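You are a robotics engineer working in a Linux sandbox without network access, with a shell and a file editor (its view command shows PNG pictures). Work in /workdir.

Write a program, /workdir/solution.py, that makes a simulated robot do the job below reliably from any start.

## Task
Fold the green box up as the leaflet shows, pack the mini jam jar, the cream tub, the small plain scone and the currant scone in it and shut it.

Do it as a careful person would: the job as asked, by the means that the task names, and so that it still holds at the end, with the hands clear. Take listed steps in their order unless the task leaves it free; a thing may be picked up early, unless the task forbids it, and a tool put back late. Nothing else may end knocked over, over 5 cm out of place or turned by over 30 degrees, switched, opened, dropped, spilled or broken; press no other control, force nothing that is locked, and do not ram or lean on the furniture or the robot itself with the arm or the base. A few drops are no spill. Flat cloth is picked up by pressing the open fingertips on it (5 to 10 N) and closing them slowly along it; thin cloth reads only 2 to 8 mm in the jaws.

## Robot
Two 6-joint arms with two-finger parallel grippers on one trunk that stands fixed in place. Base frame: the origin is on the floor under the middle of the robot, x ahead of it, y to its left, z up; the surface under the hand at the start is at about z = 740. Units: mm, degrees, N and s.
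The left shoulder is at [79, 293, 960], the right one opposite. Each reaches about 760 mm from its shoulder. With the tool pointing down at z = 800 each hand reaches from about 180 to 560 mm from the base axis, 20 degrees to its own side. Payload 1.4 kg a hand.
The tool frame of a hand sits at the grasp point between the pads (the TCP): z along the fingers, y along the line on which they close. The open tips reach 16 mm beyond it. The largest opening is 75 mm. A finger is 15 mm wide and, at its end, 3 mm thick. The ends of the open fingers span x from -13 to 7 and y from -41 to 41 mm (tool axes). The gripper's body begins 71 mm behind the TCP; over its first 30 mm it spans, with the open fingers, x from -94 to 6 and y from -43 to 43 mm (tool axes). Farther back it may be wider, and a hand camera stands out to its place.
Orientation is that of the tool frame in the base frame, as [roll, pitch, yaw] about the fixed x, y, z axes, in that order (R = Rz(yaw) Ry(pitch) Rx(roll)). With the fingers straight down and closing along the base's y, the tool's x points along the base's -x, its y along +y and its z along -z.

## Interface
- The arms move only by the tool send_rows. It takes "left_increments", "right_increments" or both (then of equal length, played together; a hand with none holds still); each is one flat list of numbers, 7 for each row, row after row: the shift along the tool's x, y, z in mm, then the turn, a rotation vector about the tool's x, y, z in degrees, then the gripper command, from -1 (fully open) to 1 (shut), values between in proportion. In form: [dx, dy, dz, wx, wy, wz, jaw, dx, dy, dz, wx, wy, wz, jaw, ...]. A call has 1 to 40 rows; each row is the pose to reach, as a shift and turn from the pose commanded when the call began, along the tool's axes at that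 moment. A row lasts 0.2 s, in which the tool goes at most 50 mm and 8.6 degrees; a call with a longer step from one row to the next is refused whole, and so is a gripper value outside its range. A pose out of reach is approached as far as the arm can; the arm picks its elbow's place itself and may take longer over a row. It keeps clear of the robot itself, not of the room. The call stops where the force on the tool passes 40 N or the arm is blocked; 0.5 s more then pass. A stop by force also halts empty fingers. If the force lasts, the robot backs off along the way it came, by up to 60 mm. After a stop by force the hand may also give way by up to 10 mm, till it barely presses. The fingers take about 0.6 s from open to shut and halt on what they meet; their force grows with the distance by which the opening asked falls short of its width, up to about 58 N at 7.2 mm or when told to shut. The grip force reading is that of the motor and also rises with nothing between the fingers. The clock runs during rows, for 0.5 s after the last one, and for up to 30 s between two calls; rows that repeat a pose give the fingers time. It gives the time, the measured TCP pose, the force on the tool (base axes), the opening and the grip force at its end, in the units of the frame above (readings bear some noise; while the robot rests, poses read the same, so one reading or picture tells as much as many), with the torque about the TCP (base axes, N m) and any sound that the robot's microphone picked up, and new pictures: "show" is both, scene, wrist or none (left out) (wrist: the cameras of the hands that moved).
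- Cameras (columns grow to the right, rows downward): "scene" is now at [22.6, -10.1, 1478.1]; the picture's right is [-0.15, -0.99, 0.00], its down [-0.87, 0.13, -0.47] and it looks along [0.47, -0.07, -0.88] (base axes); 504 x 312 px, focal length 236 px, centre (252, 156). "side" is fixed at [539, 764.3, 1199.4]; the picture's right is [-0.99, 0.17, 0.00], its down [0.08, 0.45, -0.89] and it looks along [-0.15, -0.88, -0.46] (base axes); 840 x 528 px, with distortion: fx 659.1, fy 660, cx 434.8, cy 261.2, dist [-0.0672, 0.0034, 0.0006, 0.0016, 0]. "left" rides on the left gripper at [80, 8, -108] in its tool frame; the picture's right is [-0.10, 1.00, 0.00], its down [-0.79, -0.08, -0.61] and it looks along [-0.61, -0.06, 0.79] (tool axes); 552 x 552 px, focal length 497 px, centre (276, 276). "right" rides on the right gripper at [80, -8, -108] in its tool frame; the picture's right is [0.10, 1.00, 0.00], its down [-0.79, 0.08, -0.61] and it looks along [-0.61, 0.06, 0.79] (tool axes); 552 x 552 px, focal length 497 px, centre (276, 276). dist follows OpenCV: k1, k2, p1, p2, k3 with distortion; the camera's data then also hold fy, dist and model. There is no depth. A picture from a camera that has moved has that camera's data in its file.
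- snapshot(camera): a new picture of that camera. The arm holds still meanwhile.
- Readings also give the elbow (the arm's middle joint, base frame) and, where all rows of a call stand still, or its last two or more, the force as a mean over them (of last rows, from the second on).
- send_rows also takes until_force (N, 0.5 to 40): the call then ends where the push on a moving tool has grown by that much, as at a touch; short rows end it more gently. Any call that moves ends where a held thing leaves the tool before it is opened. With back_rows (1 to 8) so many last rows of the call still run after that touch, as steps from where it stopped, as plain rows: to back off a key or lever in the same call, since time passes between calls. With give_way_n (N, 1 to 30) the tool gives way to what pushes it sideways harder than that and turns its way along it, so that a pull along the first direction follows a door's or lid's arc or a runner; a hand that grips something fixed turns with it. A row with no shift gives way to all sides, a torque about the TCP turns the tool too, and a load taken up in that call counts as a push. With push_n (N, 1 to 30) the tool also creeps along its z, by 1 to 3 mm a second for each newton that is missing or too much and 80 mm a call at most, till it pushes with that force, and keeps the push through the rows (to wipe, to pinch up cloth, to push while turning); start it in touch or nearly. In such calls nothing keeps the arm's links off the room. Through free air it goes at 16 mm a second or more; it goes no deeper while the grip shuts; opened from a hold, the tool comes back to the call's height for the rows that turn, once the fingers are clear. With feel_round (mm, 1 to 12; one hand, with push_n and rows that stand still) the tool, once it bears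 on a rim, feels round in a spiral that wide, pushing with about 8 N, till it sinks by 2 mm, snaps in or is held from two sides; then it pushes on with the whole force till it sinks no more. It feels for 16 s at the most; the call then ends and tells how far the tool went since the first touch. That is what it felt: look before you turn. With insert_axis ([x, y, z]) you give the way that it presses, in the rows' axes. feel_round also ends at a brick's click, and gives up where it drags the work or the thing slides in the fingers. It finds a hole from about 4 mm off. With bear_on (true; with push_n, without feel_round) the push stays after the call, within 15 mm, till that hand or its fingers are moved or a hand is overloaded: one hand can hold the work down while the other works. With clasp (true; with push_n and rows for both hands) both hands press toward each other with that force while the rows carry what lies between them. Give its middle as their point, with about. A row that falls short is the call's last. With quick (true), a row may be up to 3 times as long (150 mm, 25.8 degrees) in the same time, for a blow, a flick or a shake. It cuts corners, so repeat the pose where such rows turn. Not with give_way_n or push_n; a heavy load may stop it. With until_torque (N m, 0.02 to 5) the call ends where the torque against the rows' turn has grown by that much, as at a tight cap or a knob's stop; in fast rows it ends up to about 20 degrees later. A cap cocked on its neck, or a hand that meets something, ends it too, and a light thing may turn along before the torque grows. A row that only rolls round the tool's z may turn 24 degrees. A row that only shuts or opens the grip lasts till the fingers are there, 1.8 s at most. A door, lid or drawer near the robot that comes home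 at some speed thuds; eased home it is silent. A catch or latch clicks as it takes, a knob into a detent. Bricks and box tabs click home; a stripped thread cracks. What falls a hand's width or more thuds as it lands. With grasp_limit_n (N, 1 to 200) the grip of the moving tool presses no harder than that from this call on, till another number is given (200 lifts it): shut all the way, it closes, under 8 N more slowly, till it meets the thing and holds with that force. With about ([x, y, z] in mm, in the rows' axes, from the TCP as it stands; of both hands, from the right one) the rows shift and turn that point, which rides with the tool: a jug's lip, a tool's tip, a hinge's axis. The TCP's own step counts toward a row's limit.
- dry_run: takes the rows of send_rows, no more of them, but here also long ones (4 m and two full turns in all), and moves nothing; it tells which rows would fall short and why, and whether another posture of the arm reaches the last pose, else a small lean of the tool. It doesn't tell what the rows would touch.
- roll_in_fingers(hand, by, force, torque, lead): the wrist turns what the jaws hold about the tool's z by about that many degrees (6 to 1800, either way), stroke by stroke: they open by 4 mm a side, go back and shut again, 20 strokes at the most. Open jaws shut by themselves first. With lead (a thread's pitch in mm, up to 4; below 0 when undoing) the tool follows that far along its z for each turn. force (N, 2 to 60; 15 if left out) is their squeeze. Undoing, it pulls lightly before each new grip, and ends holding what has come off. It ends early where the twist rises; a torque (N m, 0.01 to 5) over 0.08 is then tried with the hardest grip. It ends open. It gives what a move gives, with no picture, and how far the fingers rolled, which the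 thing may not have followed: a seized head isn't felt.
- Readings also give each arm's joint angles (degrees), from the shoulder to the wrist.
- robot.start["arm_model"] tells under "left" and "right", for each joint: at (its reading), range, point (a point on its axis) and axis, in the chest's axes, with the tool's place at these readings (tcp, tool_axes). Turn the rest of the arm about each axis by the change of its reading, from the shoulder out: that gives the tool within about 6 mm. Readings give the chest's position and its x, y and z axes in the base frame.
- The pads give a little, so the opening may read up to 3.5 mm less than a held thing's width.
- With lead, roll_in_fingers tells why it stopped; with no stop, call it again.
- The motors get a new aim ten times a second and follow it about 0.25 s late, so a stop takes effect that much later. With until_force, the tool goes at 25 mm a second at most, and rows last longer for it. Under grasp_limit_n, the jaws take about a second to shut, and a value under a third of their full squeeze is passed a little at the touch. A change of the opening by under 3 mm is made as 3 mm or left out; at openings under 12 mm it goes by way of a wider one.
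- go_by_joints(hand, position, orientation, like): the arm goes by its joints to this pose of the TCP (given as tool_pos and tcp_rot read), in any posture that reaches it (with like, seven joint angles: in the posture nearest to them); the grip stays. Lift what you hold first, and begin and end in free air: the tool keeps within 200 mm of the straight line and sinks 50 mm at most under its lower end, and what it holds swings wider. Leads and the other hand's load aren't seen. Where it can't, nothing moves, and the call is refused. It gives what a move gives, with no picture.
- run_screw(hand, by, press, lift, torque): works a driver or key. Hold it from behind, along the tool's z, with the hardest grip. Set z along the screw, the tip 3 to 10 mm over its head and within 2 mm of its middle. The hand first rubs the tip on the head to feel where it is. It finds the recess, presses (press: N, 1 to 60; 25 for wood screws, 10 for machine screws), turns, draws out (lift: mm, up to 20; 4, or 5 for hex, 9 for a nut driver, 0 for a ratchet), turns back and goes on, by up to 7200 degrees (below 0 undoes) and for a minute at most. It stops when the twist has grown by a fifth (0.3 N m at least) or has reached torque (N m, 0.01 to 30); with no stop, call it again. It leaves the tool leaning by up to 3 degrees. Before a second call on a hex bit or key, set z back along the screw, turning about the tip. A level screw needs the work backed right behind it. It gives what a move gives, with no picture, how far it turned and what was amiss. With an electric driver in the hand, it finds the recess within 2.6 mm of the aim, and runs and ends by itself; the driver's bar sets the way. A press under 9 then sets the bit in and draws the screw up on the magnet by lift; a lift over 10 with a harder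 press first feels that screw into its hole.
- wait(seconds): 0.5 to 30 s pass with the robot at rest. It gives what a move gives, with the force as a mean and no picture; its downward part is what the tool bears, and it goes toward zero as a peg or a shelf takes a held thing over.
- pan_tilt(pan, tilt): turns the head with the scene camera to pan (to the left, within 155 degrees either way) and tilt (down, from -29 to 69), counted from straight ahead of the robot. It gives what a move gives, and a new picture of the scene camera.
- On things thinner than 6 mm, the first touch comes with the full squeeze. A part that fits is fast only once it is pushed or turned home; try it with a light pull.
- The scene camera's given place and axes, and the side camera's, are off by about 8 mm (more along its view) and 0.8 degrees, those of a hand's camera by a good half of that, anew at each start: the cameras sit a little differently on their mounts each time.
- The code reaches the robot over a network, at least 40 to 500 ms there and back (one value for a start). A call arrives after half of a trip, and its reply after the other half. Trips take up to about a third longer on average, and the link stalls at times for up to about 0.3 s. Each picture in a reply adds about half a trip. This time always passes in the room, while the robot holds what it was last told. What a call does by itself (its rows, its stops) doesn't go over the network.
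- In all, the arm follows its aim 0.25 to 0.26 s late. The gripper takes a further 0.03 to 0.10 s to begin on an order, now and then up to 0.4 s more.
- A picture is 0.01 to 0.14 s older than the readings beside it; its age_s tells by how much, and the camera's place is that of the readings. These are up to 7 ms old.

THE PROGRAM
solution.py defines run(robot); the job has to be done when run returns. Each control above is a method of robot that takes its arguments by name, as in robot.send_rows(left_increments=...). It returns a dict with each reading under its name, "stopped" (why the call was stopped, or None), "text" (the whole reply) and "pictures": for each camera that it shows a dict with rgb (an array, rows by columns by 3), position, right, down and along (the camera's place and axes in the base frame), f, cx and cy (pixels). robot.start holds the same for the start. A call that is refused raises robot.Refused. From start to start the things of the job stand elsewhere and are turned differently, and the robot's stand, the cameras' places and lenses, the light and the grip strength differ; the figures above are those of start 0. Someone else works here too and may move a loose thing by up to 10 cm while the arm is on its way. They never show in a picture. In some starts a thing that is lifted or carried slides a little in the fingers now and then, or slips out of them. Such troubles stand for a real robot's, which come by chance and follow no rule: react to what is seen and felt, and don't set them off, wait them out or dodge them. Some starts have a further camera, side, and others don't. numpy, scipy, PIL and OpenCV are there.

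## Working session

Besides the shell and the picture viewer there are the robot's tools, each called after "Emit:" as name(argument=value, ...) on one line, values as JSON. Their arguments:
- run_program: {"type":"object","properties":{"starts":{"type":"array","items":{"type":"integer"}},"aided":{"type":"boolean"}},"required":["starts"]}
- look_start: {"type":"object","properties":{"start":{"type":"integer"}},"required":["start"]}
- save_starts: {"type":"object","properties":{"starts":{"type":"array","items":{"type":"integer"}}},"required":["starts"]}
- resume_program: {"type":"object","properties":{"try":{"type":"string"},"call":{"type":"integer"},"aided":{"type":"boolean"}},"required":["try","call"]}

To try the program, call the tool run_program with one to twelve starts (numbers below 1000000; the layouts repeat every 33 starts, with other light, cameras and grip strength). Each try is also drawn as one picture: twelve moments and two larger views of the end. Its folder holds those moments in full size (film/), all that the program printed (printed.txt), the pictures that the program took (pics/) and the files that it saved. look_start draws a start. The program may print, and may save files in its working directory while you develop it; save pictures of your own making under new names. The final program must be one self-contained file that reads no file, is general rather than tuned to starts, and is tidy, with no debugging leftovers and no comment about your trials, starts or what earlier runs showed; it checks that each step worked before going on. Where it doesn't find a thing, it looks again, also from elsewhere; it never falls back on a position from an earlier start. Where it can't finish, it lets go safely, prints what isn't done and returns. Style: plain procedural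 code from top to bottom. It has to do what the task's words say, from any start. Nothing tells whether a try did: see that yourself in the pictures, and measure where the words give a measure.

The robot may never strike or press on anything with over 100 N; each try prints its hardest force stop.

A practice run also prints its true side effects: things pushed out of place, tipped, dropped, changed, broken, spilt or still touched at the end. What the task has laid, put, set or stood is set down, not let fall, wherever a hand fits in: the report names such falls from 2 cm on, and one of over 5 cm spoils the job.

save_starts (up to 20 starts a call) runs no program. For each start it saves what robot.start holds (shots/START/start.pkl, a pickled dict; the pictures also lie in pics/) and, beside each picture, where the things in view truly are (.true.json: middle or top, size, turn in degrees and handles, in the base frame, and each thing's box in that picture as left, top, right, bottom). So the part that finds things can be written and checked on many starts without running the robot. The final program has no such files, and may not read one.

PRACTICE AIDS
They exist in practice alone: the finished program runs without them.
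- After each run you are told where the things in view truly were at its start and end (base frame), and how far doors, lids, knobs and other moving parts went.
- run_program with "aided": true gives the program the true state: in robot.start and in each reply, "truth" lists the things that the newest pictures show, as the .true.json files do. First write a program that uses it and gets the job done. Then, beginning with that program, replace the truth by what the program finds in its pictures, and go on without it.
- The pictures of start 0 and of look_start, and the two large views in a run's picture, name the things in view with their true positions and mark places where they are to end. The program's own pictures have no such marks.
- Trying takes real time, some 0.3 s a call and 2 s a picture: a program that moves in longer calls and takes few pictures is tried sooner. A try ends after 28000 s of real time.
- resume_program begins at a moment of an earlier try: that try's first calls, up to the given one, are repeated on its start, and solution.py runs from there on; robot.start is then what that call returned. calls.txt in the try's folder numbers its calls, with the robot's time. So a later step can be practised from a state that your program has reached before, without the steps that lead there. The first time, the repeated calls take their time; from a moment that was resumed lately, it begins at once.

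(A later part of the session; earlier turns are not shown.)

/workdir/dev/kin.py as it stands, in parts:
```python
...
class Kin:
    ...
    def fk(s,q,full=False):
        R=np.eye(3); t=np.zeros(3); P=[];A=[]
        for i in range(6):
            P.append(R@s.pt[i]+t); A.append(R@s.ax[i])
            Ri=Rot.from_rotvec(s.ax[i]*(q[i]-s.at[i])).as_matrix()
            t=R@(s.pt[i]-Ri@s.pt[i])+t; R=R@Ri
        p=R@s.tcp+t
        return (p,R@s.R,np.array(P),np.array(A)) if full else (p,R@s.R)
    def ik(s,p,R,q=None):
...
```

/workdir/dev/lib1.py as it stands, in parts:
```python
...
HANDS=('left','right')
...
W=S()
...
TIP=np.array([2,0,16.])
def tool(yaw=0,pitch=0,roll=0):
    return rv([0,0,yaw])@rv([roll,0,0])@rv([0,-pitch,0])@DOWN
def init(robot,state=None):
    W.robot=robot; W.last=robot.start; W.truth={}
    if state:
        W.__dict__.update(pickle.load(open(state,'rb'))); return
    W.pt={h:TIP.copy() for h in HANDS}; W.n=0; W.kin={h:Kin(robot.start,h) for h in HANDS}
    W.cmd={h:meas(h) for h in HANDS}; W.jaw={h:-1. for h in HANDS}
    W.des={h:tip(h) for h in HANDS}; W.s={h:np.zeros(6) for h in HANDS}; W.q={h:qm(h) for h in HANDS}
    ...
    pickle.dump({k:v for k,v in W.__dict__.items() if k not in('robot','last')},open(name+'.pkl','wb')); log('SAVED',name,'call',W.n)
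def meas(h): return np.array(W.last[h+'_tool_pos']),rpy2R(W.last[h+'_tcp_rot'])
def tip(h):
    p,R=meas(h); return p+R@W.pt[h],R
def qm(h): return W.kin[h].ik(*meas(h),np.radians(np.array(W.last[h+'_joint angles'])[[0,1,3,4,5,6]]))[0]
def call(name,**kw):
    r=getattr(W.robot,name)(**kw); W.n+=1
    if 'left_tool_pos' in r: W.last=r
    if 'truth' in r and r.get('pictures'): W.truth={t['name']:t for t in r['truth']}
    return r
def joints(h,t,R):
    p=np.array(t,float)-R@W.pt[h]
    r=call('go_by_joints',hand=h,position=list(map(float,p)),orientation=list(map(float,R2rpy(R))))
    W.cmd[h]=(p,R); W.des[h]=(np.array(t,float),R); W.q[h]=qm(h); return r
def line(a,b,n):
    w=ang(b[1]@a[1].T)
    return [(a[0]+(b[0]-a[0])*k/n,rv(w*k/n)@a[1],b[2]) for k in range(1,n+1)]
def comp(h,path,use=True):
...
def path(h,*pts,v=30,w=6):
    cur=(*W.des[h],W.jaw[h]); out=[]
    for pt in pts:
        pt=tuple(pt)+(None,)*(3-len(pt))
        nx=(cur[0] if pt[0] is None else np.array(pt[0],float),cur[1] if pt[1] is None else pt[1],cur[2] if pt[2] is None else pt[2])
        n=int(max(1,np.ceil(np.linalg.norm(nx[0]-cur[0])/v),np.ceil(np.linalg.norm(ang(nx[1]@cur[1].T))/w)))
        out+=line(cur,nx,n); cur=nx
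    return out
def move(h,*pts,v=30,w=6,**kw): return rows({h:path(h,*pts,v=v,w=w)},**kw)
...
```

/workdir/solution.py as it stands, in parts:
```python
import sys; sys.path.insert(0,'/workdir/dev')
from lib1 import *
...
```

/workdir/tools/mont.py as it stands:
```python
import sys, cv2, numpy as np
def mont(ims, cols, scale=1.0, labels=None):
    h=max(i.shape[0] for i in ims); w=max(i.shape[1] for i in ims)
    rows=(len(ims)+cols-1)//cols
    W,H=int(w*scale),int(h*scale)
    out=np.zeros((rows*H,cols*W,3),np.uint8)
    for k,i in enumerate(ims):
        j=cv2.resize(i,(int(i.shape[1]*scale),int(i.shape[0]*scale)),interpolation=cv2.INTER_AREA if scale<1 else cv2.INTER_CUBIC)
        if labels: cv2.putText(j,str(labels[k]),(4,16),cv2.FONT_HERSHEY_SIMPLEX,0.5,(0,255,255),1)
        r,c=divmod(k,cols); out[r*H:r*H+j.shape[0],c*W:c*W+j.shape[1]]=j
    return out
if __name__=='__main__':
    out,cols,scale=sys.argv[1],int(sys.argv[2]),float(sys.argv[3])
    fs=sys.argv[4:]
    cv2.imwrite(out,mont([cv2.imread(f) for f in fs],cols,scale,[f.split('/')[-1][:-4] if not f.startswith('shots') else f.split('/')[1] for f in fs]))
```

Emit:
run_program(starts=[2,35], aided=true)

```text
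start 2: the program ran to its end; ended at 180 s after 109 calls; force stops 0; side effects: none; picture: runs/014_start2/film.png
truly, at the start (base frame, mm): green box middle [388.0, -44.0, 742.0], turned -90.0 degrees; mini jam jar middle [568.0, -282.0, 761.0], turned -25.0 degrees; green box inside top [392.0, -44.0, 743.0], turned -90.0 degrees; cream tub middle [515.0, -431.0, 757.0], turned -10.0 degrees; small plain scone middle [658.0, 192.0, 758.0], turned 87.0 degrees; currant scone middle [363.0, 282.0, 758.0], turned 44.0 degrees; green box right front ear middle [295.0, -171.0, 742.0], turned to -0.0 degrees (shut 90.0, open 0.0); green box left front ear middle [295.0, 84.0, 742.0], turned to -0.0 degrees (shut 90.0, open 0.0); green box right outer wall middle [389.0, -180.0, 742.0], turned to 0.0 degrees (shut 90.0, open 0.0); green box right wall top middle [389.0, -216.0, 742.0], turned to -0.0 degrees (shut 90.0, open 0.0); green box right inner wall middle [389.0, -252.0, 742.0], turned to -0.0 degrees (shut 90.0, open 0.0); green box front wall middle [294.0, -44.0, 742.0], turned to -0.0 degrees (shut 90.0, open 0.0); green box left outer wall middle [388.0, 93.0, 742.0], turned to 0.0 degrees (shut 90.0, open 0.0); green box right back ear middle [482.0, -171.0, 742.0], turned to -0.0 degrees (shut 90.0, open 0.0); green box left wall top middle [388.0, 129.0, 742.0], turned to -0.0 degrees (shut 90.0, open 0.0); green box left inner wall middle [388.0, 165.0, 742.0], turned to -0.0 degrees (shut 90.0, open 0.0)
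truly, at the end (base frame, mm): green box middle [388.0, -44.0, 742.0], turned -90.0 degrees; mini jam jar middle [568.0, -282.0, 761.0], turned -25.0 degrees; green box inside top [392.0, -44.0, 743.0], turned -90.0 degrees; cream tub middle [515.0, -431.0, 757.0], turned -10.0 degrees; small plain scone middle [658.0, 192.0, 758.0], turned 87.0 degrees; currant scone middle [363.0, 282.0, 758.0], turned 44.0 degrees; striped candy cane middle [399.0, 384.0, 786.0], turned -90.0 degrees; gingerbread fence middle [399.0, 468.0, 770.0], turned -90.0 degrees; pointed fir biscuit middle [449.0, 422.0, 791.0], turned -90.0 degrees; red door biscuit middle [399.0, 551.0, 777.0], turned -90.0 degrees; flat-topped fir biscuit middle [449.0, 518.0, 785.0], turned -90.0 degrees; gingerbread chimney middle [499.0, 387.0, 784.0], turned -90.0 degrees; green box right inner wall middle [389.0, -252.0, 742.0], turned to -0.0 degrees (shut 90.0, open 0.0); gingerbread side wall middle [499.0, 501.0, 784.0], turned -90.0 degrees; green box right wall top middle [389.0, -216.0, 742.0], turned to -0.0 degrees (shut 90.0, open 0.0); green box right front ear middle [295.0, -171.0, 742.0], turned to -0.0 degrees (shut 90.0, open 0.0)
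truly, parts that move: green box right front ear turns from 90 (shut) to 0 (open) degrees: -0 at the start, -0 to -0 on the way, -0 at the end; green box left front ear turns from 90 (shut) to 0 (open) degrees: -0 at the start, -0 to -0 on the way, -0 at the end; green box right outer wall turns from 90 (shut) to 0 (open) degrees: 0 at the start, 0 to 0 on the way, 0 at the end; green box right wall top turns from 90 (shut) to 0 (open) degrees: -0 at the start, -0 to -0 on the way, -0 at the end; green box right inner wall turns from 90 (shut) to 0 (open) degrees: -0 at the start, -0 to -0 on the way, -0 at the end; green box front wall turns from 90 (shut) to 0 (open) degrees: -0 at the start, -0 to -0 on the way, -0 at the end; green box left outer wall turns from 90 (shut) to 0 (open) degrees: 0 at the start, 0 to 0 on the way, 0 at the end; green box right back ear turns from 90 (shut) to 0 (open) degrees: -0 at the start, -0 to -0 on the way, -0 at the end

start 35: the program ran to its end; ended at 136 s after 109 calls; force stops 0; side effects: none; picture: runs/014_start35/film.png
truly, at the start (base frame, mm): green box middle [388.0, -44.0, 742.0], turned -90.0 degrees; mini jam jar middle [568.0, -282.0, 761.0], turned -25.0 degrees; green box inside top [392.0, -44.0, 743.0], turned -90.0 degrees; cream tub middle [515.0, -431.0, 757.0], turned -10.0 degrees; small plain scone middle [658.0, 192.0, 758.0], turned 87.0 degrees; currant scone middle [363.0, 282.0, 758.0], turned 44.0 degrees; green box left front ear middle [295.0, 84.0, 742.0], turned to -0.0 degrees (shut 90.0, open 0.0); green box left wall top middle [388.0, 129.0, 742.0], turned to -0.0 degrees (shut 90.0, open 0.0); green box left outer wall middle [388.0, 93.0, 742.0],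 turned to 0.0 degrees (shut 90.0, open 0.0); green box left inner wall middle [388.0, 165.0, 742.0], turned to -0.0 degrees (shut 90.0, open 0.0); green box front wall middle [294.0, -44.0, 742.0], turned to -0.0 degrees (shut 90.0, open 0.0); green box left back ear middle [481.0, 84.0, 742.0], turned to -0.0 degrees (shut 90.0, open 0.0); green box back wall middle [483.0, -44.0, 742.0], turned to 0.0 degrees (shut 90.0, open 0.0); striped candy cane middle [399.0, 384.0, 786.0], turned -90.0 degrees; green box left lid wing middle [576.0, 73.0, 742.0], turned to -0.0 degrees (shut 90.0, open 0.0); green box right inner wall middle [389.0, -252.0, 742.0], turned to -0.0 degrees (shut 90.0, open 0.0)
truly, at the end (base frame, mm): green box middle [388.0, -44.0, 742.0], turned -90.0 degrees; mini jam jar middle [568.0, -282.0, 761.0], turned -25.0 degrees; green box inside top [392.0, -44.0, 743.0], turned -90.0 degrees; cream tub middle [515.0, -431.0, 757.0], turned -10.0 degrees; small plain scone middle [658.0, 192.0, 758.0], turned 87.0 degrees; currant scone middle [363.0, 282.0, 758.0], turned 44.0 degrees; striped candy cane middle [399.0, 384.0, 786.0], turned -90.0 degrees; gingerbread fence middle [399.0, 468.0, 770.0], turned -90.0 degrees; pointed fir biscuit middle [449.0, 422.0, 791.0], turned -90.0 degrees; red door biscuit middle [399.0, 551.0, 777.0], turned -90.0 degrees; flat-topped fir biscuit middle [449.0, 518.0, 785.0], turned -90.0 degrees; gingerbread chimney middle [499.0, 387.0, 784.0], turned -90.0 degrees; green box right inner wall middle [389.0, -252.0, 742.0], turned to -0.0 degrees (shut 90.0, open 0.0); gingerbread side wall middle [499.0, 501.0, 784.0], turned -90.0 degrees; green box right wall top middle [389.0, -216.0, 742.0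], turned to -0.0 degrees (shut 90.0, open 0.0); green box right front ear middle [295.0, -171.0, 742.0], turned to -0.0 degrees (shut 90.0, open 0.0)
truly, parts that move: green box left front ear turns from 90 (shut) to 0 (open) degrees: -0 at the start, -0 to -0 on the way, -0 at the end; green box left wall top turns from 90 (shut) to 0 (open) degrees: -0 at the start, -0 to -0 on the way, -0 at the end; green box left outer wall turns from 90 (shut) to 0 (open) degrees: 0 at the start, 0 to 0 on the way, 0 at the end; green box left inner wall turns from 90 (shut) to 0 (open) degrees: -0 at the start, -0 to -0 on the way, -0 at the end; green box front wall turns from 90 (shut) to 0 (open) degrees: -0 at the start, -0 to -0 on the way, -0 at the end; green box left back ear turns from 90 (shut) to 0 (open) degrees: -0 at the start, -0 to -0 on the way, -0 at the end; green box back wall turns from 90 (shut) to 0 (open) degrees: 0 at the start, 0 to 0 on the way, 0 at the end; green box left lid wing turns from 90 (shut) to 0 (open) degrees: -0 at the start, -0 to -0 on the way, -0 at the end
```

```bash
cd /workdir; ls runs/014_start2/pics | head -8; python3 tools/mont.py view/a.png 3 0.8 $(ls runs/014_start2/pics/*left.png | sed -n '2,7p')
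```

```text
000_left.json
000_left.png
000_right.json
000_right.png
000_scene.json
000_scene.png
000_side.json
000_side.png
```

View /workdir/view/a.png

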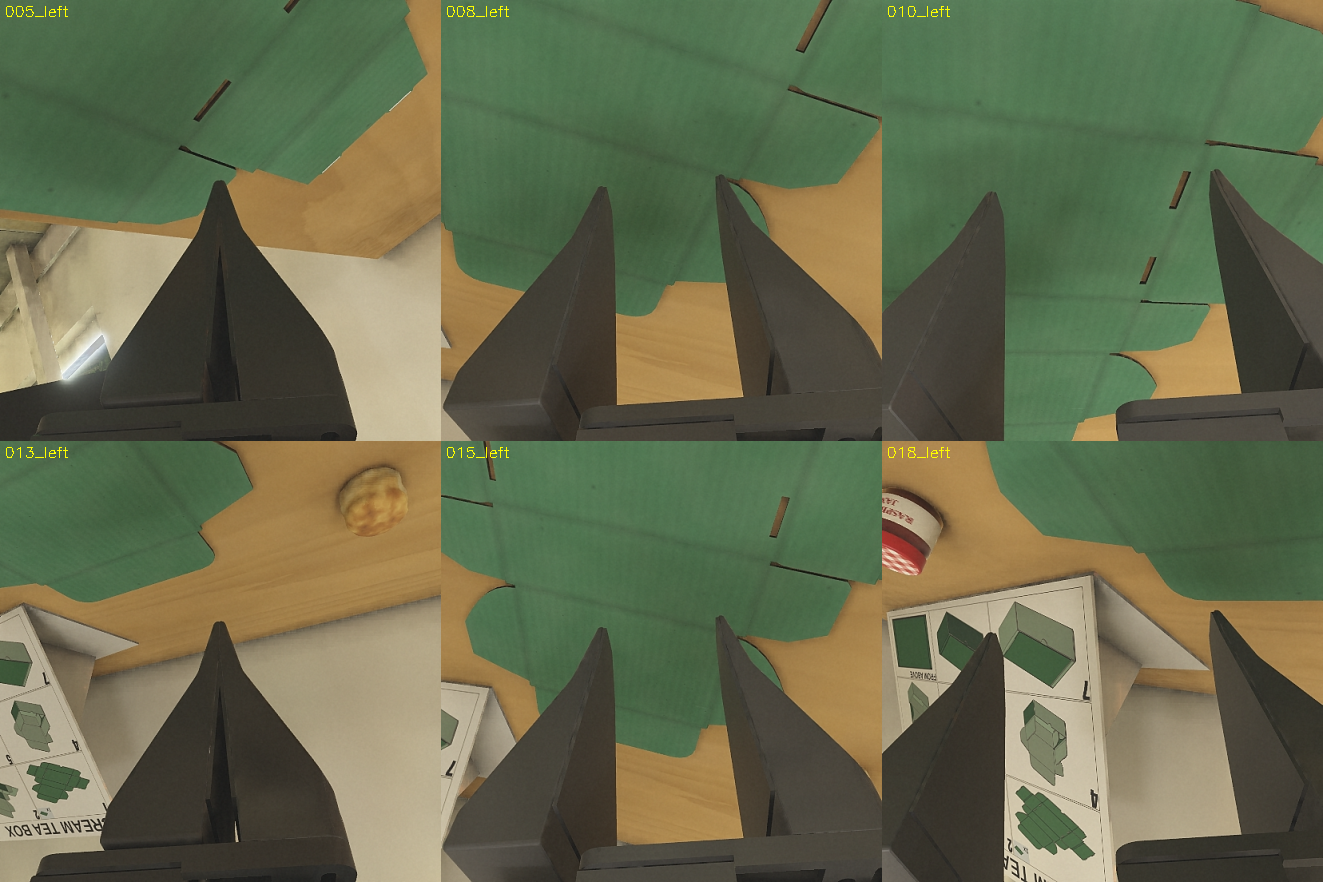

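```bash
cd /workdir; cat > dev/vis0.py <<'EOF'
import numpy as np, cv2, pickle
from scipy.spatial.transform import Rotation as Rot
from scipy.ndimage import map_coordinates
def rv(v): return Rot.from_rotvec(np.asarray(v,float),degrees=True).as_matrix()
def cam_of(pic): return np.array(pic['position'],float),Rot.from_matrix(np.array([pic['right'],pic['down'],pic['along']]).T).as_matrix()
def project(pic,cam,P):
    q=(P-cam[0])@cam[1]; z=np.maximum(q[...,2:],1e-3)
    return q[...,:2]/z*pic['f']+[pic['cx'],pic['cy']],q[...,2]
def green(rgb):
    x=cv2.GaussianBlur(rgb.astype(np.float32),(0,0),0.8)+4
    return np.log(x[...,1]/x[...,0])
def sample(polys,step):
    P=[];N=[]
    for poly in polys:
        poly=np.array(poly,float)
        for a,b in zip(poly[:-1],poly[1:]):
            L=np.linalg.norm(b-a); n=max(1,int(L/step)); t=(b-a)/L
            for k in range(n): P.append(a+(b-a)*(k+.5)/n); N.append([t[1],-t[0]])
    return np.array(P),np.array(N)
def fit(pic,cam,P,N,ranges=(40,25,12,6,3,3),prior=(15,4)):
    G=green(pic['rgb']); h,w=G.shape; c0=cam
    x=cv2.GaussianBlur(pic['rgb'].astype(np.float32),(0,0),1); 
    d=np.zeros(6)
    for rg in ranges:
        uv,z=project(pic,cam,P); T=np.cross([0,0,1],N); t=project(pic,cam,P+T)[0]-uv; t/=np.linalg.norm(t,axis=1)[:,None]+1e-9
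        n=np.c_[t[:,1],-t[:,0]]; n*=np.sign(((project(pic,cam,P+N)[0]-uv)*n).sum(1))[:,None]
        s=np.arange(-rg-5,rg+6.); X=uv[:,None]+n[:,None]*s[:,None]
        g=map_coordinates(G,[X[...,1]-.5,X[...,0]-.5],order=1,cval=np.nan)
        sc=np.minimum(g[:,:-10]-.15,-.12-g[:,10:]); gr=g[:,4:-6]-g[:,6:-4]
        gr=np.where(sc>0,gr,0); gr=np.nan_to_num(gr); k=(gr*(1-.3*np.abs(s[5:-5])/rg)).argmax(1); i=np.arange(len(k)); ok=(gr[i,k]>.05)&(z>30)
        kk=np.clip(k,1,gr.shape[1]-2); a,b,c=gr[i,kk-1],gr[i,kk],gr[i,kk+1]; off=s[5:-5][k]+np.clip((a-c)/(2*(a-2*b+c)-1e-6),-.5,.5)
        tgt=uv+n*off[:,None]
        if ok.sum()<10: return cam,None
        def res(d):
            c=(c0[0]+d[:3],rv(d[3:])@c0[1]); return ((project(pic,c,P[ok])[0]-tgt[ok])*n[ok]).sum(1)
        for it in range(5):
            r=res(d); J=np.array([(res(d+e*.01)-r)/.01 for e in np.eye(6)]).T
            wt=1/(1+(r/(rg/4+.3))**2)/(rg/3)**2; L=np.diag(1/np.repeat(prior,3)**2)
            H=J.T@(J*wt[:,None])+L; d=d-np.linalg.solve(H,J.T@(wt*r)+L@d)
        cam=(c0[0]+d[:3],rv(d[3:])@c0[1])
    return cam,dict(ok=ok,r=res(d),tgt=tgt,n=n,H=H,d=d)
def rectify(pic,cam,z=0,sc=2,u=(-260,260),v=(-150,330)):
    U,V=np.meshgrid(np.arange(u[0],u[1],1/sc),np.arange(v[1],v[0],-1/sc)); uv,zz=project(pic,cam,np.stack([U,V,U*0+z],-1)); uv[zz<10]=-100
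    return cv2.remap(pic['rgb'],(uv[...,0]-.5).astype(np.float32),(uv[...,1]-.5).astype(np.float32),cv2.INTER_LINEAR),zz
EOF
cat > tools/outl.py <<'EOF'
import sys; sys.path.insert(0,'/workdir/dev')
from vis0 import *
np.set_printoptions(suppress=True,linewidth=200,precision=1)
half=[[(10,-127),(99.6,-127)],[(99.6,-124),(130,-124),(155,-110),(155,-63)],[(158,-61.5),(169.3,-61.5)],[(176,-58),(238,-56),(238,56),(176,58)],[(169.3,61.5),(158,61.5)],[(155,63),(155,110),(130,124),(105,124)],[(141,180),(143,222),(91,240)],[(87,250),(87,287)],[(67,307),(0,307)]]
try: half=eval(open('/workdir/dev/half.txt').read())
except FileNotFoundError: pass
P,N=sample(half,4); P=np.r_[P,P*[-1,1]]; N=np.r_[N,N*[-1,1]]; P=np.c_[P,np.zeros(len(P))]; N=np.c_[N,np.zeros(len(N))]
B=rv([0,0,-90]); c=np.array([388,-44,743.]); ims=[]; OUT=[]
for run in ('014_start2','014_start35'):
    D,st=pickle.load(open(f'/workdir/runs/{run}/d.pkl','rb'))
    for d in D[1:]:
        h,r,s=d; pic=r['pictures'][h]; p,R=cam_of(pic); cam0=(B.T@(p-c),B.T@R)
        cam,info=fit(pic,cam0,P,N)
        if info is None: continue
        sd=np.sqrt(np.diag(np.linalg.inv(info['H'])))
        tip=np.array([-78,-8 if h=='left' else 8,124.]); Rt=Rot.from_euler('xyz',r[h+'_tcp_rot'],degrees=True).as_matrix(); tc=R.T@Rt@tip
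        good=info['ok'].sum()>60 and sd[:3].max()<1.2 and np.median(np.abs(info['r']))<1.5
        if good:
            if '-v' in sys.argv: print(run[4:],h[0],info['ok'].sum(),'med %.2f'%np.median(np.abs(info['r'])),'tiperr',B@(cam[0]+cam[1]@tc-cam0[0]-cam0[1]@tc),'rot(tool)',Rt.T@B@info['d'][3:],sd[:3].max().round(1))
            OUT.append((run,h,r,s,cam,info)); im,z=rectify(pic,cam,sc=3); im=im.astype(np.float32)
            m=cv2.erode((((im.max(-1)-im.min(-1))>0.22*im.max(-1))|(im.max(-1)>150)).astype(np.uint8),np.ones((1,1)))
            m=cv2.erode(cv2.morphologyEx(m,cv2.MORPH_CLOSE,np.ones((15,15))),np.ones((9,9)))
            wgt=m*(200/np.maximum(z,100))**6; ims.append((im*wgt[...,None],wgt))
            if len(ims)>1: ims=[(ims[0][0]+ims[1][0],ims[0][1]+ims[1][1])]
a,w=ims[0]; a=a+np.roll(a[:,::-1],1,1); w=w+np.roll(w[:,::-1],1,1); im=(a/(w[...,None]+1e-9)).astype(np.uint8)[...,::-1].copy()
cv2.imwrite('/workdir/view/comp.png',im); pickle.dump(OUT,open('/workdir/view/fits.pkl','wb')); print(len(OUT))
for u in range(0,260,20): cv2.line(im,(int((u+260)*3),0),(int((u+260)*3),12),(255,255,255)); cv2.putText(im,str(u),(int((u+260)*3)-10,26),0,.4,(255,255,255))
for v in range(-140,330,20):
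    cv2.putText(im,str(v),(782,int((330-v)*3)+4),0,.4,(255,255,255))
    for u in range(20,260,20): im[int((330-v)*3),int((u+260)*3)]=255
for p in P: cv2.circle(im,(int(round((p[0]+260)*3)),int(round((330-p[1])*3))),1,(0,0,255),-1)
cv2.imwrite('/workdir/view/a.png',im[:,780:])
EOF
python3 tools/outl.py -v | awk 'NR%2==0'
```

```text
start2 l 92 med 0.26 tiperr [ 0.5 -8.3 -8.5] rot(tool) [-2.  -2.9  3.7] 1.2
start2 r 132 med 0.31 tiperr [-6.   2.5  8.6] rot(tool) [ 2.3 -0.3  4. ] 0.5
start35 l 67 med 0.16 tiperr [ 4.2 -8.  10. ] rot(tool) [-2.8  0.1  2. ] 0.9
7
```

View /workdir/view/a.png

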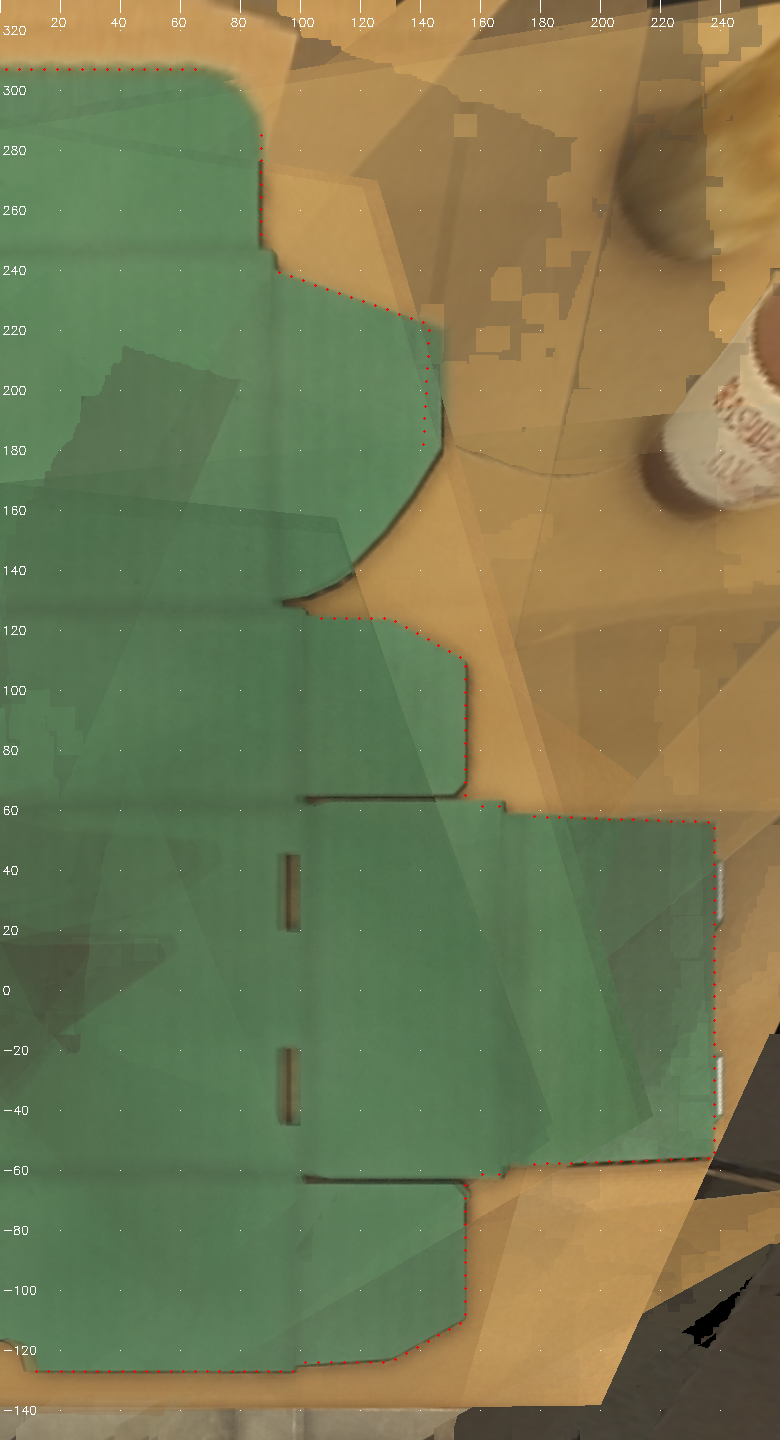

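```bash
cd /workdir; cat > dev/half.txt <<'EOF'
[[(11,-127),(99,-127)],[(101,-125),(128,-123.3),(155,-110),(155,-68)],[(151,-64.3),(103,-64.3)],[(103,-62.5),(168,-62.5)],[(171,-59),(238,-56),(238,-44)],[(238,-20),(238,20)],[(238,44),(238,56),(171,59)],[(168,62.5),(103,62.5)],[(103,64.3),(151,64.3)],[(155,68),(155,110),(128,123.3),(104,125)],[(105,133),(117,140),(132,156),(147,181),(147,221),(93,239)],[(87,249),(87,288),(84.3,298),(77,305.3),(67,308),(0,308)],
[(93,19.5),(93,45),(100,45),(100,19.5),(93,19.5)],[(93,-45),(93,-19.5),(100,-19.5),(100,-45),(93,-45)]]
EOF
python3 - <<'EOF'
import re
s=open('/workdir/dev/vis0.py').read()
s=s.replace("""    x=cv2.GaussianBlur(rgb.astype(np.float32),(0,0),0.8)+4
    return np.log(x[...,1]/x[...,0])""","""    x=cv2.GaussianBlur(rgb.astype(np.float32),(0,0),0.7)+4
    return (x[...,1]-x[...,0])/cv2.GaussianBlur(x[...,1],(0,0),8), np.log(x[...,1]/x[...,0]), np.log(x[...,0]/x[...,2])""")
s=s.replace("G=green(pic['rgb'])","G,GR,RB=green(pic['rgb'])")
s=s.replace("sc=np.minimum(g[:,:-10]-.15,-.12-g[:,10:]);","gg=map_coordinates(GR,[X[...,1]-.5,X[...,0]-.5],order=1,cval=np.nan); f=map_coordinates(fing,[X[...,1]-.5,X[...,0]-.5],order=0,cval=1)\n        sc=(gg[:,2:-8]>.15)&(np.minimum(gg[:,7:-3],gg[:,9:-1])<.12)&(f[:,5:-5]==0);")
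s=s.replace("    d=np.zeros(6)\n","    d=np.zeros(6); fing=fingers(x)\n")
s+='''
def fingers(x):
    m=((x.max(-1)-x.min(-1))<0.2*x.max(-1)+3)&(x.max(-1)<120); m[:200]=0
    m=cv2.morphologyEx(m.astype(np.uint8),cv2.MORPH_OPEN,np.ones((7,7)))
    return cv2.dilate(m,np.ones((15,15)))
'''
open('/workdir/dev/vis0.py','w').write(s)
s=open('/workdir/dev/half.txt').read().replace("[(93,19.5),(93,45),(100,45),(100,19.5),(93,19.5)],[(93,-45),(93,-19.5),(100,-19.5),(100,-45),(93,-45)]","[(93,19.5),(93,45),(100,45),(100,19.5),(93,19.5)],[(93,-45),(93,-19.5),(100,-19.5),(100,-45),(93,-45)]")
open('/workdir/dev/half.txt','w').write(s)
EOF
sed -i 's/sd\[:3\].max()<1.2/sd[:3].max()<2/' tools/outl.py; python3 tools/outl.py -v
```

```text
start2 l 110 med 0.29 tiperr [ -1.4 -14.    1.3] rot(tool) [-3.   1.7  4.2] 0.7
start2 l 112 med 0.24 tiperr [-0.6 -7.4 -9.6] rot(tool) [ 0.8 -3.9  3.3] 0.9
start2 l 126 med 0.39 tiperr [ 0.4 -9.2 -7.1] rot(tool) [ 2.  -2.7  2.9] 0.9
start2 l 182 med 0.32 tiperr [  1.6  -7.5 -10.8] rot(tool) [-0.3 -4.3  3.3] 0.6
start2 l 98 med 0.25 tiperr [ 2.4 -5.3 -7.9] rot(tool) [ 0.7 -4.   2.4] 1.1
start2 l 140 med 0.16 tiperr [ 5.9 -8.3 -0.6] rot(tool) [-1.3 -3.4  1.6] 0.7
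start2 l 98 med 0.24 tiperr [-0.  -6.9 -8.1] rot(tool) [ 1.8 -3.   3.9] 0.8
start2 l 101 med 0.20 tiperr [  0.2 -11.4  -3.8] rot(tool) [-4.1  1.3  3.7] 1.5
start2 l 136 med 0.25 tiperr [-0.8 -9.6 -5.4] rot(tool) [ 3.1 -0.9  2.8] 0.8
start2 l 109 med 0.23 tiperr [-3.1 -6.1 -8. ] rot(tool) [ 2.1 -2.8  3.7] 1.7
start2 l 107 med 0.32 tiperr [ 3.6 -4.3 -2.2] rot(tool) [ 2. -3.  2.] 1.0
start2 l 188 med 0.28 tiperr [ 1.2 -8.5  2.5] rot(tool) [-3.6  0.6  4. ] 1.1
start2 l 184 med 0.18 tiperr [  3.9 -10.2  -1.8] rot(tool) [ 0.6 -3.2  2.3] 0.8
start2 l 133 med 0.21 tiperr [  1.3 -12.   -4.1] rot(tool) [-3.7 -2.6  2. ] 1.5
start2 l 155 med 0.23 tiperr [ 3.3 -7.1 -8.9] rot(tool) [ 0.9 -3.4  2.1] 0.4
start2 l 180 med 0.33 tiperr [  2.7  -9.1 -10.5] rot(tool) [-0.3 -4.1  2.5] 0.7
start2 l 190 med 0.36 tiperr [  2.1 -10.9  -3. ] rot(tool) [-3.6  0.7  3.3] 0.3
start2 l 79 med 0.23 tiperr [-0.6 -6.2 -6.6] rot(tool) [ 3.3 -1.4  3.8] 1.0
start2 l 140 med 0.25 tiperr [ 0.3 -9.9 -9.8] rot(tool) [-2.2 -3.1  3.6] 0.8
start2 l 123 med 0.20 tiperr [ -0.2 -11.7  -6.1] rot(tool) [-1.2 -4.1  2.3] 1.6
start2 l 137 med 0.22 tiperr [ -2.1 -13.2  -3.2] rot(tool) [-2.1  2.1  4.3] 0.7
start2 r 171 med 0.31 tiperr [-9.7  5.7  5. ] rot(tool) [ 1.9 -0.9  3.5] 1.3
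start2 r 214 med 0.41 tiperr [-6.5  8.6  2.2] rot(tool) [ 1.7 -2.1  3.9] 0.5
start2 r 201 med 0.22 tiperr [-5.9  7.4  6.2] rot(tool) [-2.8 -1.6  4.3] 0.5
start2 r 170 med 0.34 tiperr [0.8 7.  5.5] rot(tool) [-3.1 -1.3  4.2] 0.9
start2 r 73 med 0.22 tiperr [-0.8  8.8  5.3] rot(tool) [-3.3 -1.5  4.3] 0.9
start2 r 250 med 0.49 tiperr [-6.8  2.6  7.6] rot(tool) [ 2.5 -0.2  4. ] 0.3
start2 r 198 med 0.34 tiperr [-4.3 10.9 -1.4] rot(tool) [-1.9 -2.8  4.3] 0.5
start2 r 149 med 0.26 tiperr [-6.1  9.3  0.3] rot(tool) [ 0.1 -3.1  4.3] 0.4
start2 r 183 med 0.30 tiperr [-4.4 -1.3  7.8] rot(tool) [ 2.1 -0.6  2.6] 1.3
start2 r 157 med 0.22 tiperr [-3.5  5.7  1. ] rot(tool) [-3.2 -1.6  4.7] 1.1
start2 r 129 med 0.19 tiperr [-3.2  6.9  2. ] rot(tool) [-2.2 -1.2  4.2] 1.3
start2 r 86 med 0.30 tiperr [-8.   3.6  3.4] rot(tool) [ 1.1 -2.2  3.2] 1.2
start2 r 113 med 0.14 tiperr [-2.8  3.8  2.9] rot(tool) [ 0.8 -3.3  3.1] 1.4
start2 r 218 med 0.35 tiperr [-5.8 -1.4  8.4] rot(tool) [ 1.9 -1.   2.9] 1.1
start2 r 280 med 0.28 tiperr [-6.4  8.2  2.1] rot(tool) [-2.  -2.5  3.3] 0.5
start2 r 154 med 0.41 tiperr [-6.8  2.7  5.9] rot(tool) [ 2.5 -0.5  3.2] 0.5
start2 r 152 med 0.32 tiperr [-7.7  0.2  4.6] rot(tool) [ 2.8 -0.3  3.5] 1.1
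start2 r 113 med 0.28 tiperr [1.9 1.8 1.1] rot(tool) [-3.6 -0.7  2.6] 0.7
start2 r 192 med 0.30 tiperr [-5.2  9.5 -2.7] rot(tool) [-2.  -2.9  4.1] 0.4
start2 r 242 med 0.40 tiperr [-3.2 -0.8  3. ] rot(tool) [1.8 1.  2.3] 0.5
start2 r 114 med 0.16 tiperr [-1.7 10.1  4.4] rot(tool) [-2.4 -2.2  4.4] 1.0
start2 r 117 med 0.34 tiperr [-4.  10.2 -3.2] rot(tool) [ 0.1 -3.3  4.6] 0.8
start2 r 136 med 0.44 tiperr [-2.   6.6  4.9] rot(tool) [-1.9 -3.1  4. ] 1.0
start35 l 106 med 0.31 tiperr [-1.3 -6.5 12.4] rot(tool) [-3.   1.5  3.3] 0.8
start35 l 106 med 0.22 tiperr [-4.  -7.4  3.7] rot(tool) [ 1.1 -4.   2.5] 0.9
start35 l 90 med 0.41 tiperr [ -1.1 -12.8   5.8] rot(tool) [ 1.7 -3.   2.1] 1.0
start35 l 150 med 0.34 tiperr [-1.4 -5.2  2.3] rot(tool) [-0.1 -4.4  2.6] 0.6
start35 l 92 med 0.40 tiperr [ 1.2 -8.4  5.6] rot(tool) [ 1.1 -3.9  1.7] 1.3
start35 l 128 med 0.18 tiperr [ -4.3 -10.6   9.9] rot(tool) [-1.2 -3.5  0.7] 0.8
start35 l 88 med 0.48 tiperr [-2.4 -6.6  5.4] rot(tool) [ 1.8 -3.3  3. ] 0.9
start35 l 80 med 0.18 tiperr [  1.  -10.4   7.2] rot(tool) [-4.1  0.7  2.6] 1.5
start35 l 108 med 0.17 tiperr [ -2.3 -13.3   7.7] rot(tool) [ 3.4 -1.1  1.8] 1.1
start35 l 113 med 0.34 tiperr [-5.6 -3.9  4.6] rot(tool) [ 2.4 -3.3  2.9] 1.9
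start35 l 111 med 0.33 tiperr [-5.3 -6.5  8. ] rot(tool) [ 2.2 -3.1  1.2] 1.1
start35 l 159 med 0.29 tiperr [-2.6 -1.3 13.5] rot(tool) [-3.5  0.5  3.2] 1.5
start35 l 170 med 0.26 tiperr [-4.2 -7.5  9.2] rot(tool) [ 0.9 -3.4  1.6] 0.8
start35 l 123 med 0.19 tiperr [ -5.  -12.3   8. ] rot(tool) [-3.8 -2.6  1.1] 1.6
start35 l 152 med 0.17 tiperr [-2.8 -9.5  3. ] rot(tool) [ 1.  -3.6  1.4] 0.4
start35 l 156 med 0.32 tiperr [  1.2 -12.4   3.1] rot(tool) [-0.1 -4.2  1.7] 0.9
start35 l 141 med 0.44 tiperr [ 1.3 -9.9 11. ] rot(tool) [-3.6  0.8  2.2] 0.4
start35 l 106 med 0.26 tiperr [-0.3 -7.3  3.7] rot(tool) [-2.1 -3.2  2.8] 0.9
start35 l 127 med 0.25 tiperr [ -8.8 -10.6   5.3] rot(tool) [-1.1 -4.3  1.5] 1.7
start35 l 121 med 0.31 tiperr [ 0.1 -6.5  6.5] rot(tool) [-1.9  1.8  3.6] 1.1
start35 r 147 med 0.37 tiperr [-10.6  10.4   7.2] rot(tool) [ 2.2 -1.1  3.5] 1.3
start35 r 151 med 0.25 tiperr [-5.6 14.1  2.7] rot(tool) [ 2.3 -2.1  3.8] 0.6
start35 r 190 med 0.19 tiperr [-3.6  5.6 10.7] rot(tool) [-2.6 -1.9  4.2] 0.5
start35 r 165 med 0.31 tiperr [3.5 4.2 8.9] rot(tool) [-2.9 -1.5  4.1] 0.9
start35 r 68 med 0.21 tiperr [0.6 5.9 9.6] rot(tool) [-3.  -1.6  4.3] 1.0
start35 r 209 med 0.47 tiperr [-8.1  7.3  9.3] rot(tool) [ 2.6 -0.3  3.9] 0.4
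start35 r 186 med 0.35 tiperr [ 0.2 10.8  2. ] rot(tool) [-1.6 -3.   4.2] 0.5
start35 r 140 med 0.22 tiperr [-2.3 11.8  2.8] rot(tool) [ 0.4 -3.3  4.3] 0.4
start35 r 131 med 0.24 tiperr [-5.1  1.4 10.9] rot(tool) [ 2.4 -0.9  2.5] 1.8
start35 r 137 med 0.24 tiperr [-0.7  3.7  5. ] rot(tool) [-3.  -1.9  4.6] 1.2
start35 r 114 med 0.18 tiperr [1.7 5.  7.9] rot(tool) [-2.5 -1.5  4.6] 1.3
start35 r 77 med 0.32 tiperr [-5.3  6.8  7.7] rot(tool) [ 1.4 -2.1  3.1] 1.3
start35 r 100 med 0.10 tiperr [0.  4.4 7.8] rot(tool) [ 1.  -3.5  3. ] 1.5
start35 r 157 med 0.31 tiperr [-6.6  0.3 11.9] rot(tool) [ 2.3 -1.2  2.6] 1.6
start35 r 225 med 0.33 tiperr [-1.8  7.4  5.3] rot(tool) [-1.8 -2.7  3.2] 0.6
start35 r 99 med 0.36 tiperr [-6.6  7.2  8.2] rot(tool) [ 2.6 -0.4  3.3] 0.5
start35 r 131 med 0.31 tiperr [-8.   3.6  7.6] rot(tool) [ 3.  -0.6  3.5] 1.2
start35 r 103 med 0.39 tiperr [ 3.8 -3.4  2.6] rot(tool) [-3.5 -1.   2.6] 0.7
start35 r 164 med 0.26 tiperr [-0.3 10.7  0.2] rot(tool) [-1.8 -3.   4.1] 0.4
start35 r 178 med 0.40 tiperr [-4.3  2.1  7. ] rot(tool) [2.1 1.  2.3] 0.8
start35 r 100 med 0.19 tiperr [0.9 8.1 8.6] rot(tool) [-2.2 -2.5  4.3] 1.0
start35 r 104 med 0.25 tiperr [ 0.4 12.9 -0.9] rot(tool) [ 0.1 -3.5  4.5] 0.9
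start35 r 120 med 0.42 tiperr [1.3 3.9 8.6] rot(tool) [-1.9 -3.2  4. ] 1.1
87
```

```bash
cd /workdir; cat > tools/cal.py <<'EOF'
import sys; sys.path.insert(0,'/workdir/dev')
from vis0 import *
from kin import Kin
from scipy.optimize import least_squares
np.set_printoptions(suppress=True,linewidth=200,precision=2)
F=pickle.load(open('/workdir/view/fits.pkl','rb')); B=rv([0,0,-90]); c=np.array([388,-44,743.])
ST={r:pickle.load(open(f'/workdir/runs/{r}/d.pkl','rb'))[1] for r in set(f[0] for f in F)}
keys=sorted(set((f[0],f[1]) for f in F)); D=[]
for run,h,r,s,cam,info in F:
    K=Kin(ST[run],h); p=np.array(r[h+'_tool_pos']); R=Rot.from_euler('xyz',r[h+'_tcp_rot'],degrees=True).as_matrix()
    q=K.ik(p,R,np.radians(np.array(r[h+'_joint angles'])[[0,1,3,4,5,6]]))[0]; _,_,P,A=K.fk(q,True)
    pc,Rc=cam_of(r['pictures'][h]); cam0=(B.T@(pc-c),B.T@Rc)
    T=np.zeros((6,6)); T[:3,:3]=B; T[3:,3:]=B; H=T@info['H']@T.T; H=np.linalg.inv(np.linalg.inv(H)*.5+np.diag([.2**2]*3+[.05**2]*3))
    J=np.r_[np.cross(A,pc-P).T*np.pi/180,A.T]
    M=np.zeros((6,6)); M[:3,:3]=R; M[3:,3:]=R
    D.append(dict(k=keys.index((run,h)),y=T@info['d'],L=np.linalg.cholesky(H).T,J=J,M=M,P=P,A=A,p=p,R=R,q=q,s=s,pc=pc,h=h))
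def torque(d,com,m3,m2):
    P,A=d['P'],d['A']; g=np.array([0,0,-1e-3]); ch=d['p']+d['R']@com[:3]; t=np.zeros(6)
    for i in range(6):
        t[i]=A[i]@np.cross(ch-P[i],g)
        if i<=3: t[i]+=com[3]*A[i]@np.cross(P[4]-P[i],g)
        if i<=2: t[i]+=m3*A[i]@np.cross(P[3]-P[i],g)
        if i<=1: t[i]+=m2*A[i]@np.cross(P[2]-P[i],g)
    return t*10
def parts(x): return x[:4],x[4],x[5],x[6:12],x[12:18],x[18:24],x[24:].reshape(len(keys),-1)
def model(x,d):
    com,m3,m2,cc,bb,ss,per=parts(x); t=torque(d,com,m3,m2); o=per[d['k']]
    dq=o[:6]+cc*t*(1+o[12])+bb*np.tanh(t/.05)+ss*d['s']
    return d['J']@dq+d['M']@o[6:12]+np.r_[o[13:16],0,0,0],t
def res(x):
    com,m3,m2,cc,bb,ss,per=parts(x)
    return np.r_[np.concatenate([d['L']@(d['y']-model(x,d)[0]) for d in D]),(com-[-30,0,-110,.4])/[50,5,50,.5],(m3-.8)/.5,(m2-.8)/.5,cc/5,bb,ss,(per/([1]*6+[4]*3+[.5]*3+[.05]+[.5]*3)).ravel()]
x0=np.r_[-30,0,-110,.4,.8,.8,np.zeros(18+16*len(keys))]
S=least_squares(res,x0,loss='soft_l1',x_scale='jac',max_nfev=25); x=S.x
for n,v in zip('com m3 m2 cc bb ss per'.split(),parts(x)): print(n,v,sep='\n' if n=='per' else ' ')
print(keys,'cost',S.cost,len(D))
E=[]
for d in D:
    m,t=model(x,d); e=d['y']-m; tip=d['p']+d['R']@[0,0,16]; E.append(np.r_[e[:3]+np.cross(np.radians(e[3:]),tip-d['pc']),e[3:],t])
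E=np.array(E); print('rms',np.sqrt((E**2).mean(0)),'\nmed',np.median(np.abs(E),0),'\nmax',np.abs(E).max(0)); pickle.dump((D,x,E),open('/workdir/view/cal.pkl','wb'))
EOF
time python3 tools/cal.py
```

```text
com [ -33.99   -7.15 -162.31    2.11]
m3 1.8138290815552738
m2 1.0850971669564513
cc [ -0.     0.04   0.05   0.29  -1.6  -11.9 ]
bb [ 0.   -0.88  0.18 -2.11  0.27  0.91]
ss [-0.14 -0.03 -0.06 -0.14 -0.04 -0.06]
per
[[  0.48  -0.48  -0.51  -0.77   2.41  -2.14  -0.58  -0.94   4.74  -0.3    0.07   0.38  -0.    -9.4   -5.67  -2.82]
 [  0.5   -0.89   0.68  -1.53   0.8    3.23   1.65   0.8   -4.01  -0.21  -0.03   0.58   0.01  -7.64  -0.    -0.52]
 [  0.52  -0.13  -0.56  -1.05   2.36  -1.43   1.46   0.58  -8.33  -0.22  -0.05   0.25  -0.04 -10.96  -6.3   -0.58]
 [  0.49  -1.06   0.81  -1.61   0.86   3.15  -2.59   1.22  -6.08  -0.05  -0.15   0.58   0.04  -7.03   0.41  -0.62]]
[('014_start2', 'left'), ('014_start2', 'right'), ('014_start35', 'left'), ('014_start35', 'right')] cost 1216.6317709350942 87
rms [ 1.39  1.74  1.8   0.31  0.37  0.23  0.   21.17 12.77  1.23  0.08  0.03] 
med [ 0.95  1.    1.27  0.16  0.19  0.13  0.   21.15 12.71  1.13  0.07  0.02] 
max [ 3.65  5.24  4.71  0.97  0.99  0.87  0.   27.41 13.74  1.96  0.13  0.07]
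real	0m55.935s
user	0m58.184s
sys	0m0.194s
```

```bash
cd /workdir; cat > tools/cal2.py <<'EOF'
import pickle,numpy as np,cv2
np.set_printoptions(suppress=True,linewidth=200,precision=2)
D,x,E=pickle.load(open('/workdir/view/cal.pkl','rb'))
def tq(d,com=np.array([-30,0,-120.])):
    ch=d['p']+d['R']@com; return np.array([d['A'][i]@np.cross(ch-d['P'][i],[0,0,-1e-2]) for i in range(6)])
def scatter(X,Y,K,title,S=300):
    im=np.full((S,S+60,3),255,np.uint8); x0,x1,y0,y1=X.min(),X.max()+1e-9,Y.min(),Y.max()
    for a,b,k in zip(X,Y,K): cv2.circle(im,(int(40+(a-x0)/(x1-x0)*(S-10)),int(S-20-(b-y0)/(y1-y0)*(S-40))),2,[(0,0,255),(0,150,0),(255,0,255),(255,0,0)][k],-1)
    for t,p in ((f'{y1:.1f}',(0,22)),(f'{y0:.1f}',(0,S-20)),(f'{x0:.2f}',(35,S-3)),(f'{x1:.2f}',(S+10,S-3)),(title,(100,12))): cv2.putText(im,t,p,0,.4,(0,0,0))
    return im
if __name__=='__main__':
    Q=np.array([np.linalg.solve(d['J'],d['y']) for d in D]); T=np.array([tq(d) for d in D]); K=[d['k'] for d in D]; q=np.degrees([d['q'] for d in D])
    ims=[scatter(q[:,0],Q[:,0],K,'J1 vs q'),scatter(T[:,1],Q[:,1],K,'J2'),scatter(T[:,2],Q[:,2],K,'J3'),scatter(T[:,3],Q[:,1:4]@[np.sign(D[0]['A'][i]@D[0]['A'][3]) for i in (1,2,3)],K,'pitch sum'),scatter(T[:,4],Q[:,4],K,'J5'),scatter(T[:,5],Q[:,5],K,'J6'),scatter(q[:,3],Q[:,3],K,'J4 vs q'),scatter(q[:,4],Q[:,4],K,'J5 vs q'),scatter(q[:,5],Q[:,5],K,'J6 vs q')]
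    cv2.imwrite('/workdir/view/a.png',np.vstack([np.hstack(ims[i:i+3]) for i in (0,3,6)])); print(D[0]['A'],D[0]['P'],D[0]['p'])
EOF
python3 tools/cal2.py
```

```text
[[ 0.    0.   -1.  ]
 [ 0.78  0.63  0.  ]
 [ 0.78  0.63 -0.  ]
 [ 0.78  0.63  0.  ]
 [ 0.57 -0.7   0.44]
 [ 0.    0.53  0.85]] [[  60.    300.    919.1 ]
 [  72.6   284.45  960.  ]
 [ 168.83  165.95 1175.42]
 [ 303.66   -0.07 1041.71]
 [ 346.35  -52.81  992.48]
 [ 323.95  -43.96  945.22]] [352.3 -85.2 816.4]
```

View /workdir/view/a.png

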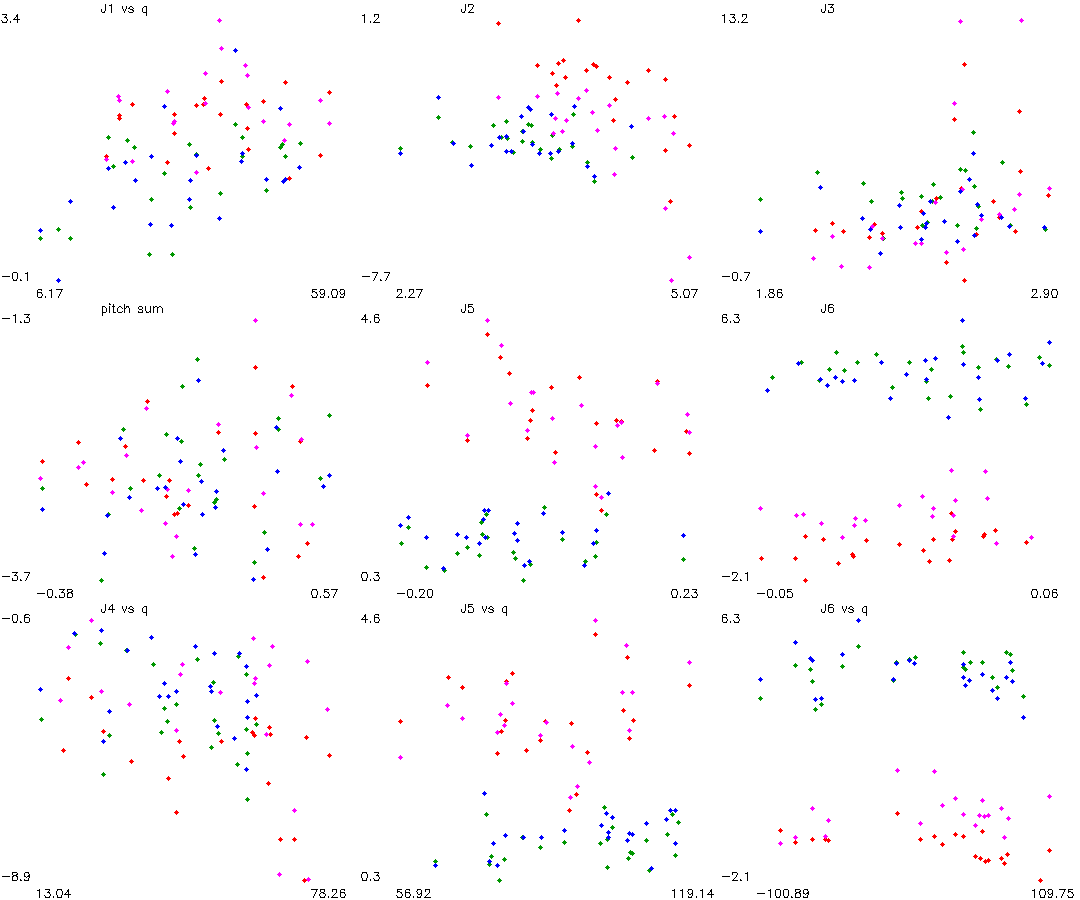

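```bash
cd /workdir; cat > solution.py <<'EOF'
import sys; sys.path.insert(0,'/workdir/dev')
from lib1 import *
def run(robot):
    init(robot)
    T={t['name']:t for t in robot.start['truth']}; b=T['green box']; c=np.array(b['centre']); a=np.radians(b['yaw']); B=rv([0,0,b['yaw']])
    rng=np.random.default_rng(int(c[0])); D=[]
    park={'left':([260,400,1000],tool(30)),'right':([260,-400,1000],tool(-30))}
    for h in HANDS: joints(h,*park[h])
    r=call('pan_tilt',pan=0,tilt=62); D.append(('scene',r))
    for h,sg in (('left',1),('right',-1)):
        n=0
        while n<36:
            t=c+B@[rng.uniform(-240,240),rng.uniform(-200,220),0]; t[2]=rng.uniform(800,930)
            R=tool(rng.uniform(-150,150),rng.uniform(-30,40),rng.uniform(-30,30))
            K=W.kin[h]; pc=t+R@[80,0,-124]; al=R@[-.5,0,.86]; hit=B.T@(pc+al*(743-pc[2])/al[2]-c)
            if al[2]>-.6 or abs(hit[0])>110 or not -30<hit[1]<150: continue
            q,e,m=K.ik(t-R@TIP,R)
            if e>1 or m.min()<8 or t[1]*sg<-130 or t[1]*sg>290 or t[0]>600 or t[0]<230: continue
            try: joints(h,t,R)
            except robot.Refused as e: continue
            n+=1
            try: move(h,(t+rng.uniform(-10,10,3),None,[-1,-1,-1,1][n%4]),(None,None,None),show='wrist')
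            except RuntimeError: continue
            D.append((h,W.last,W.s[h].copy()))
        joints(h,*park[h])
    pickle.dump((D,robot.start),open('d.pkl','wb'))
EOF
```

```text
(no output)
```

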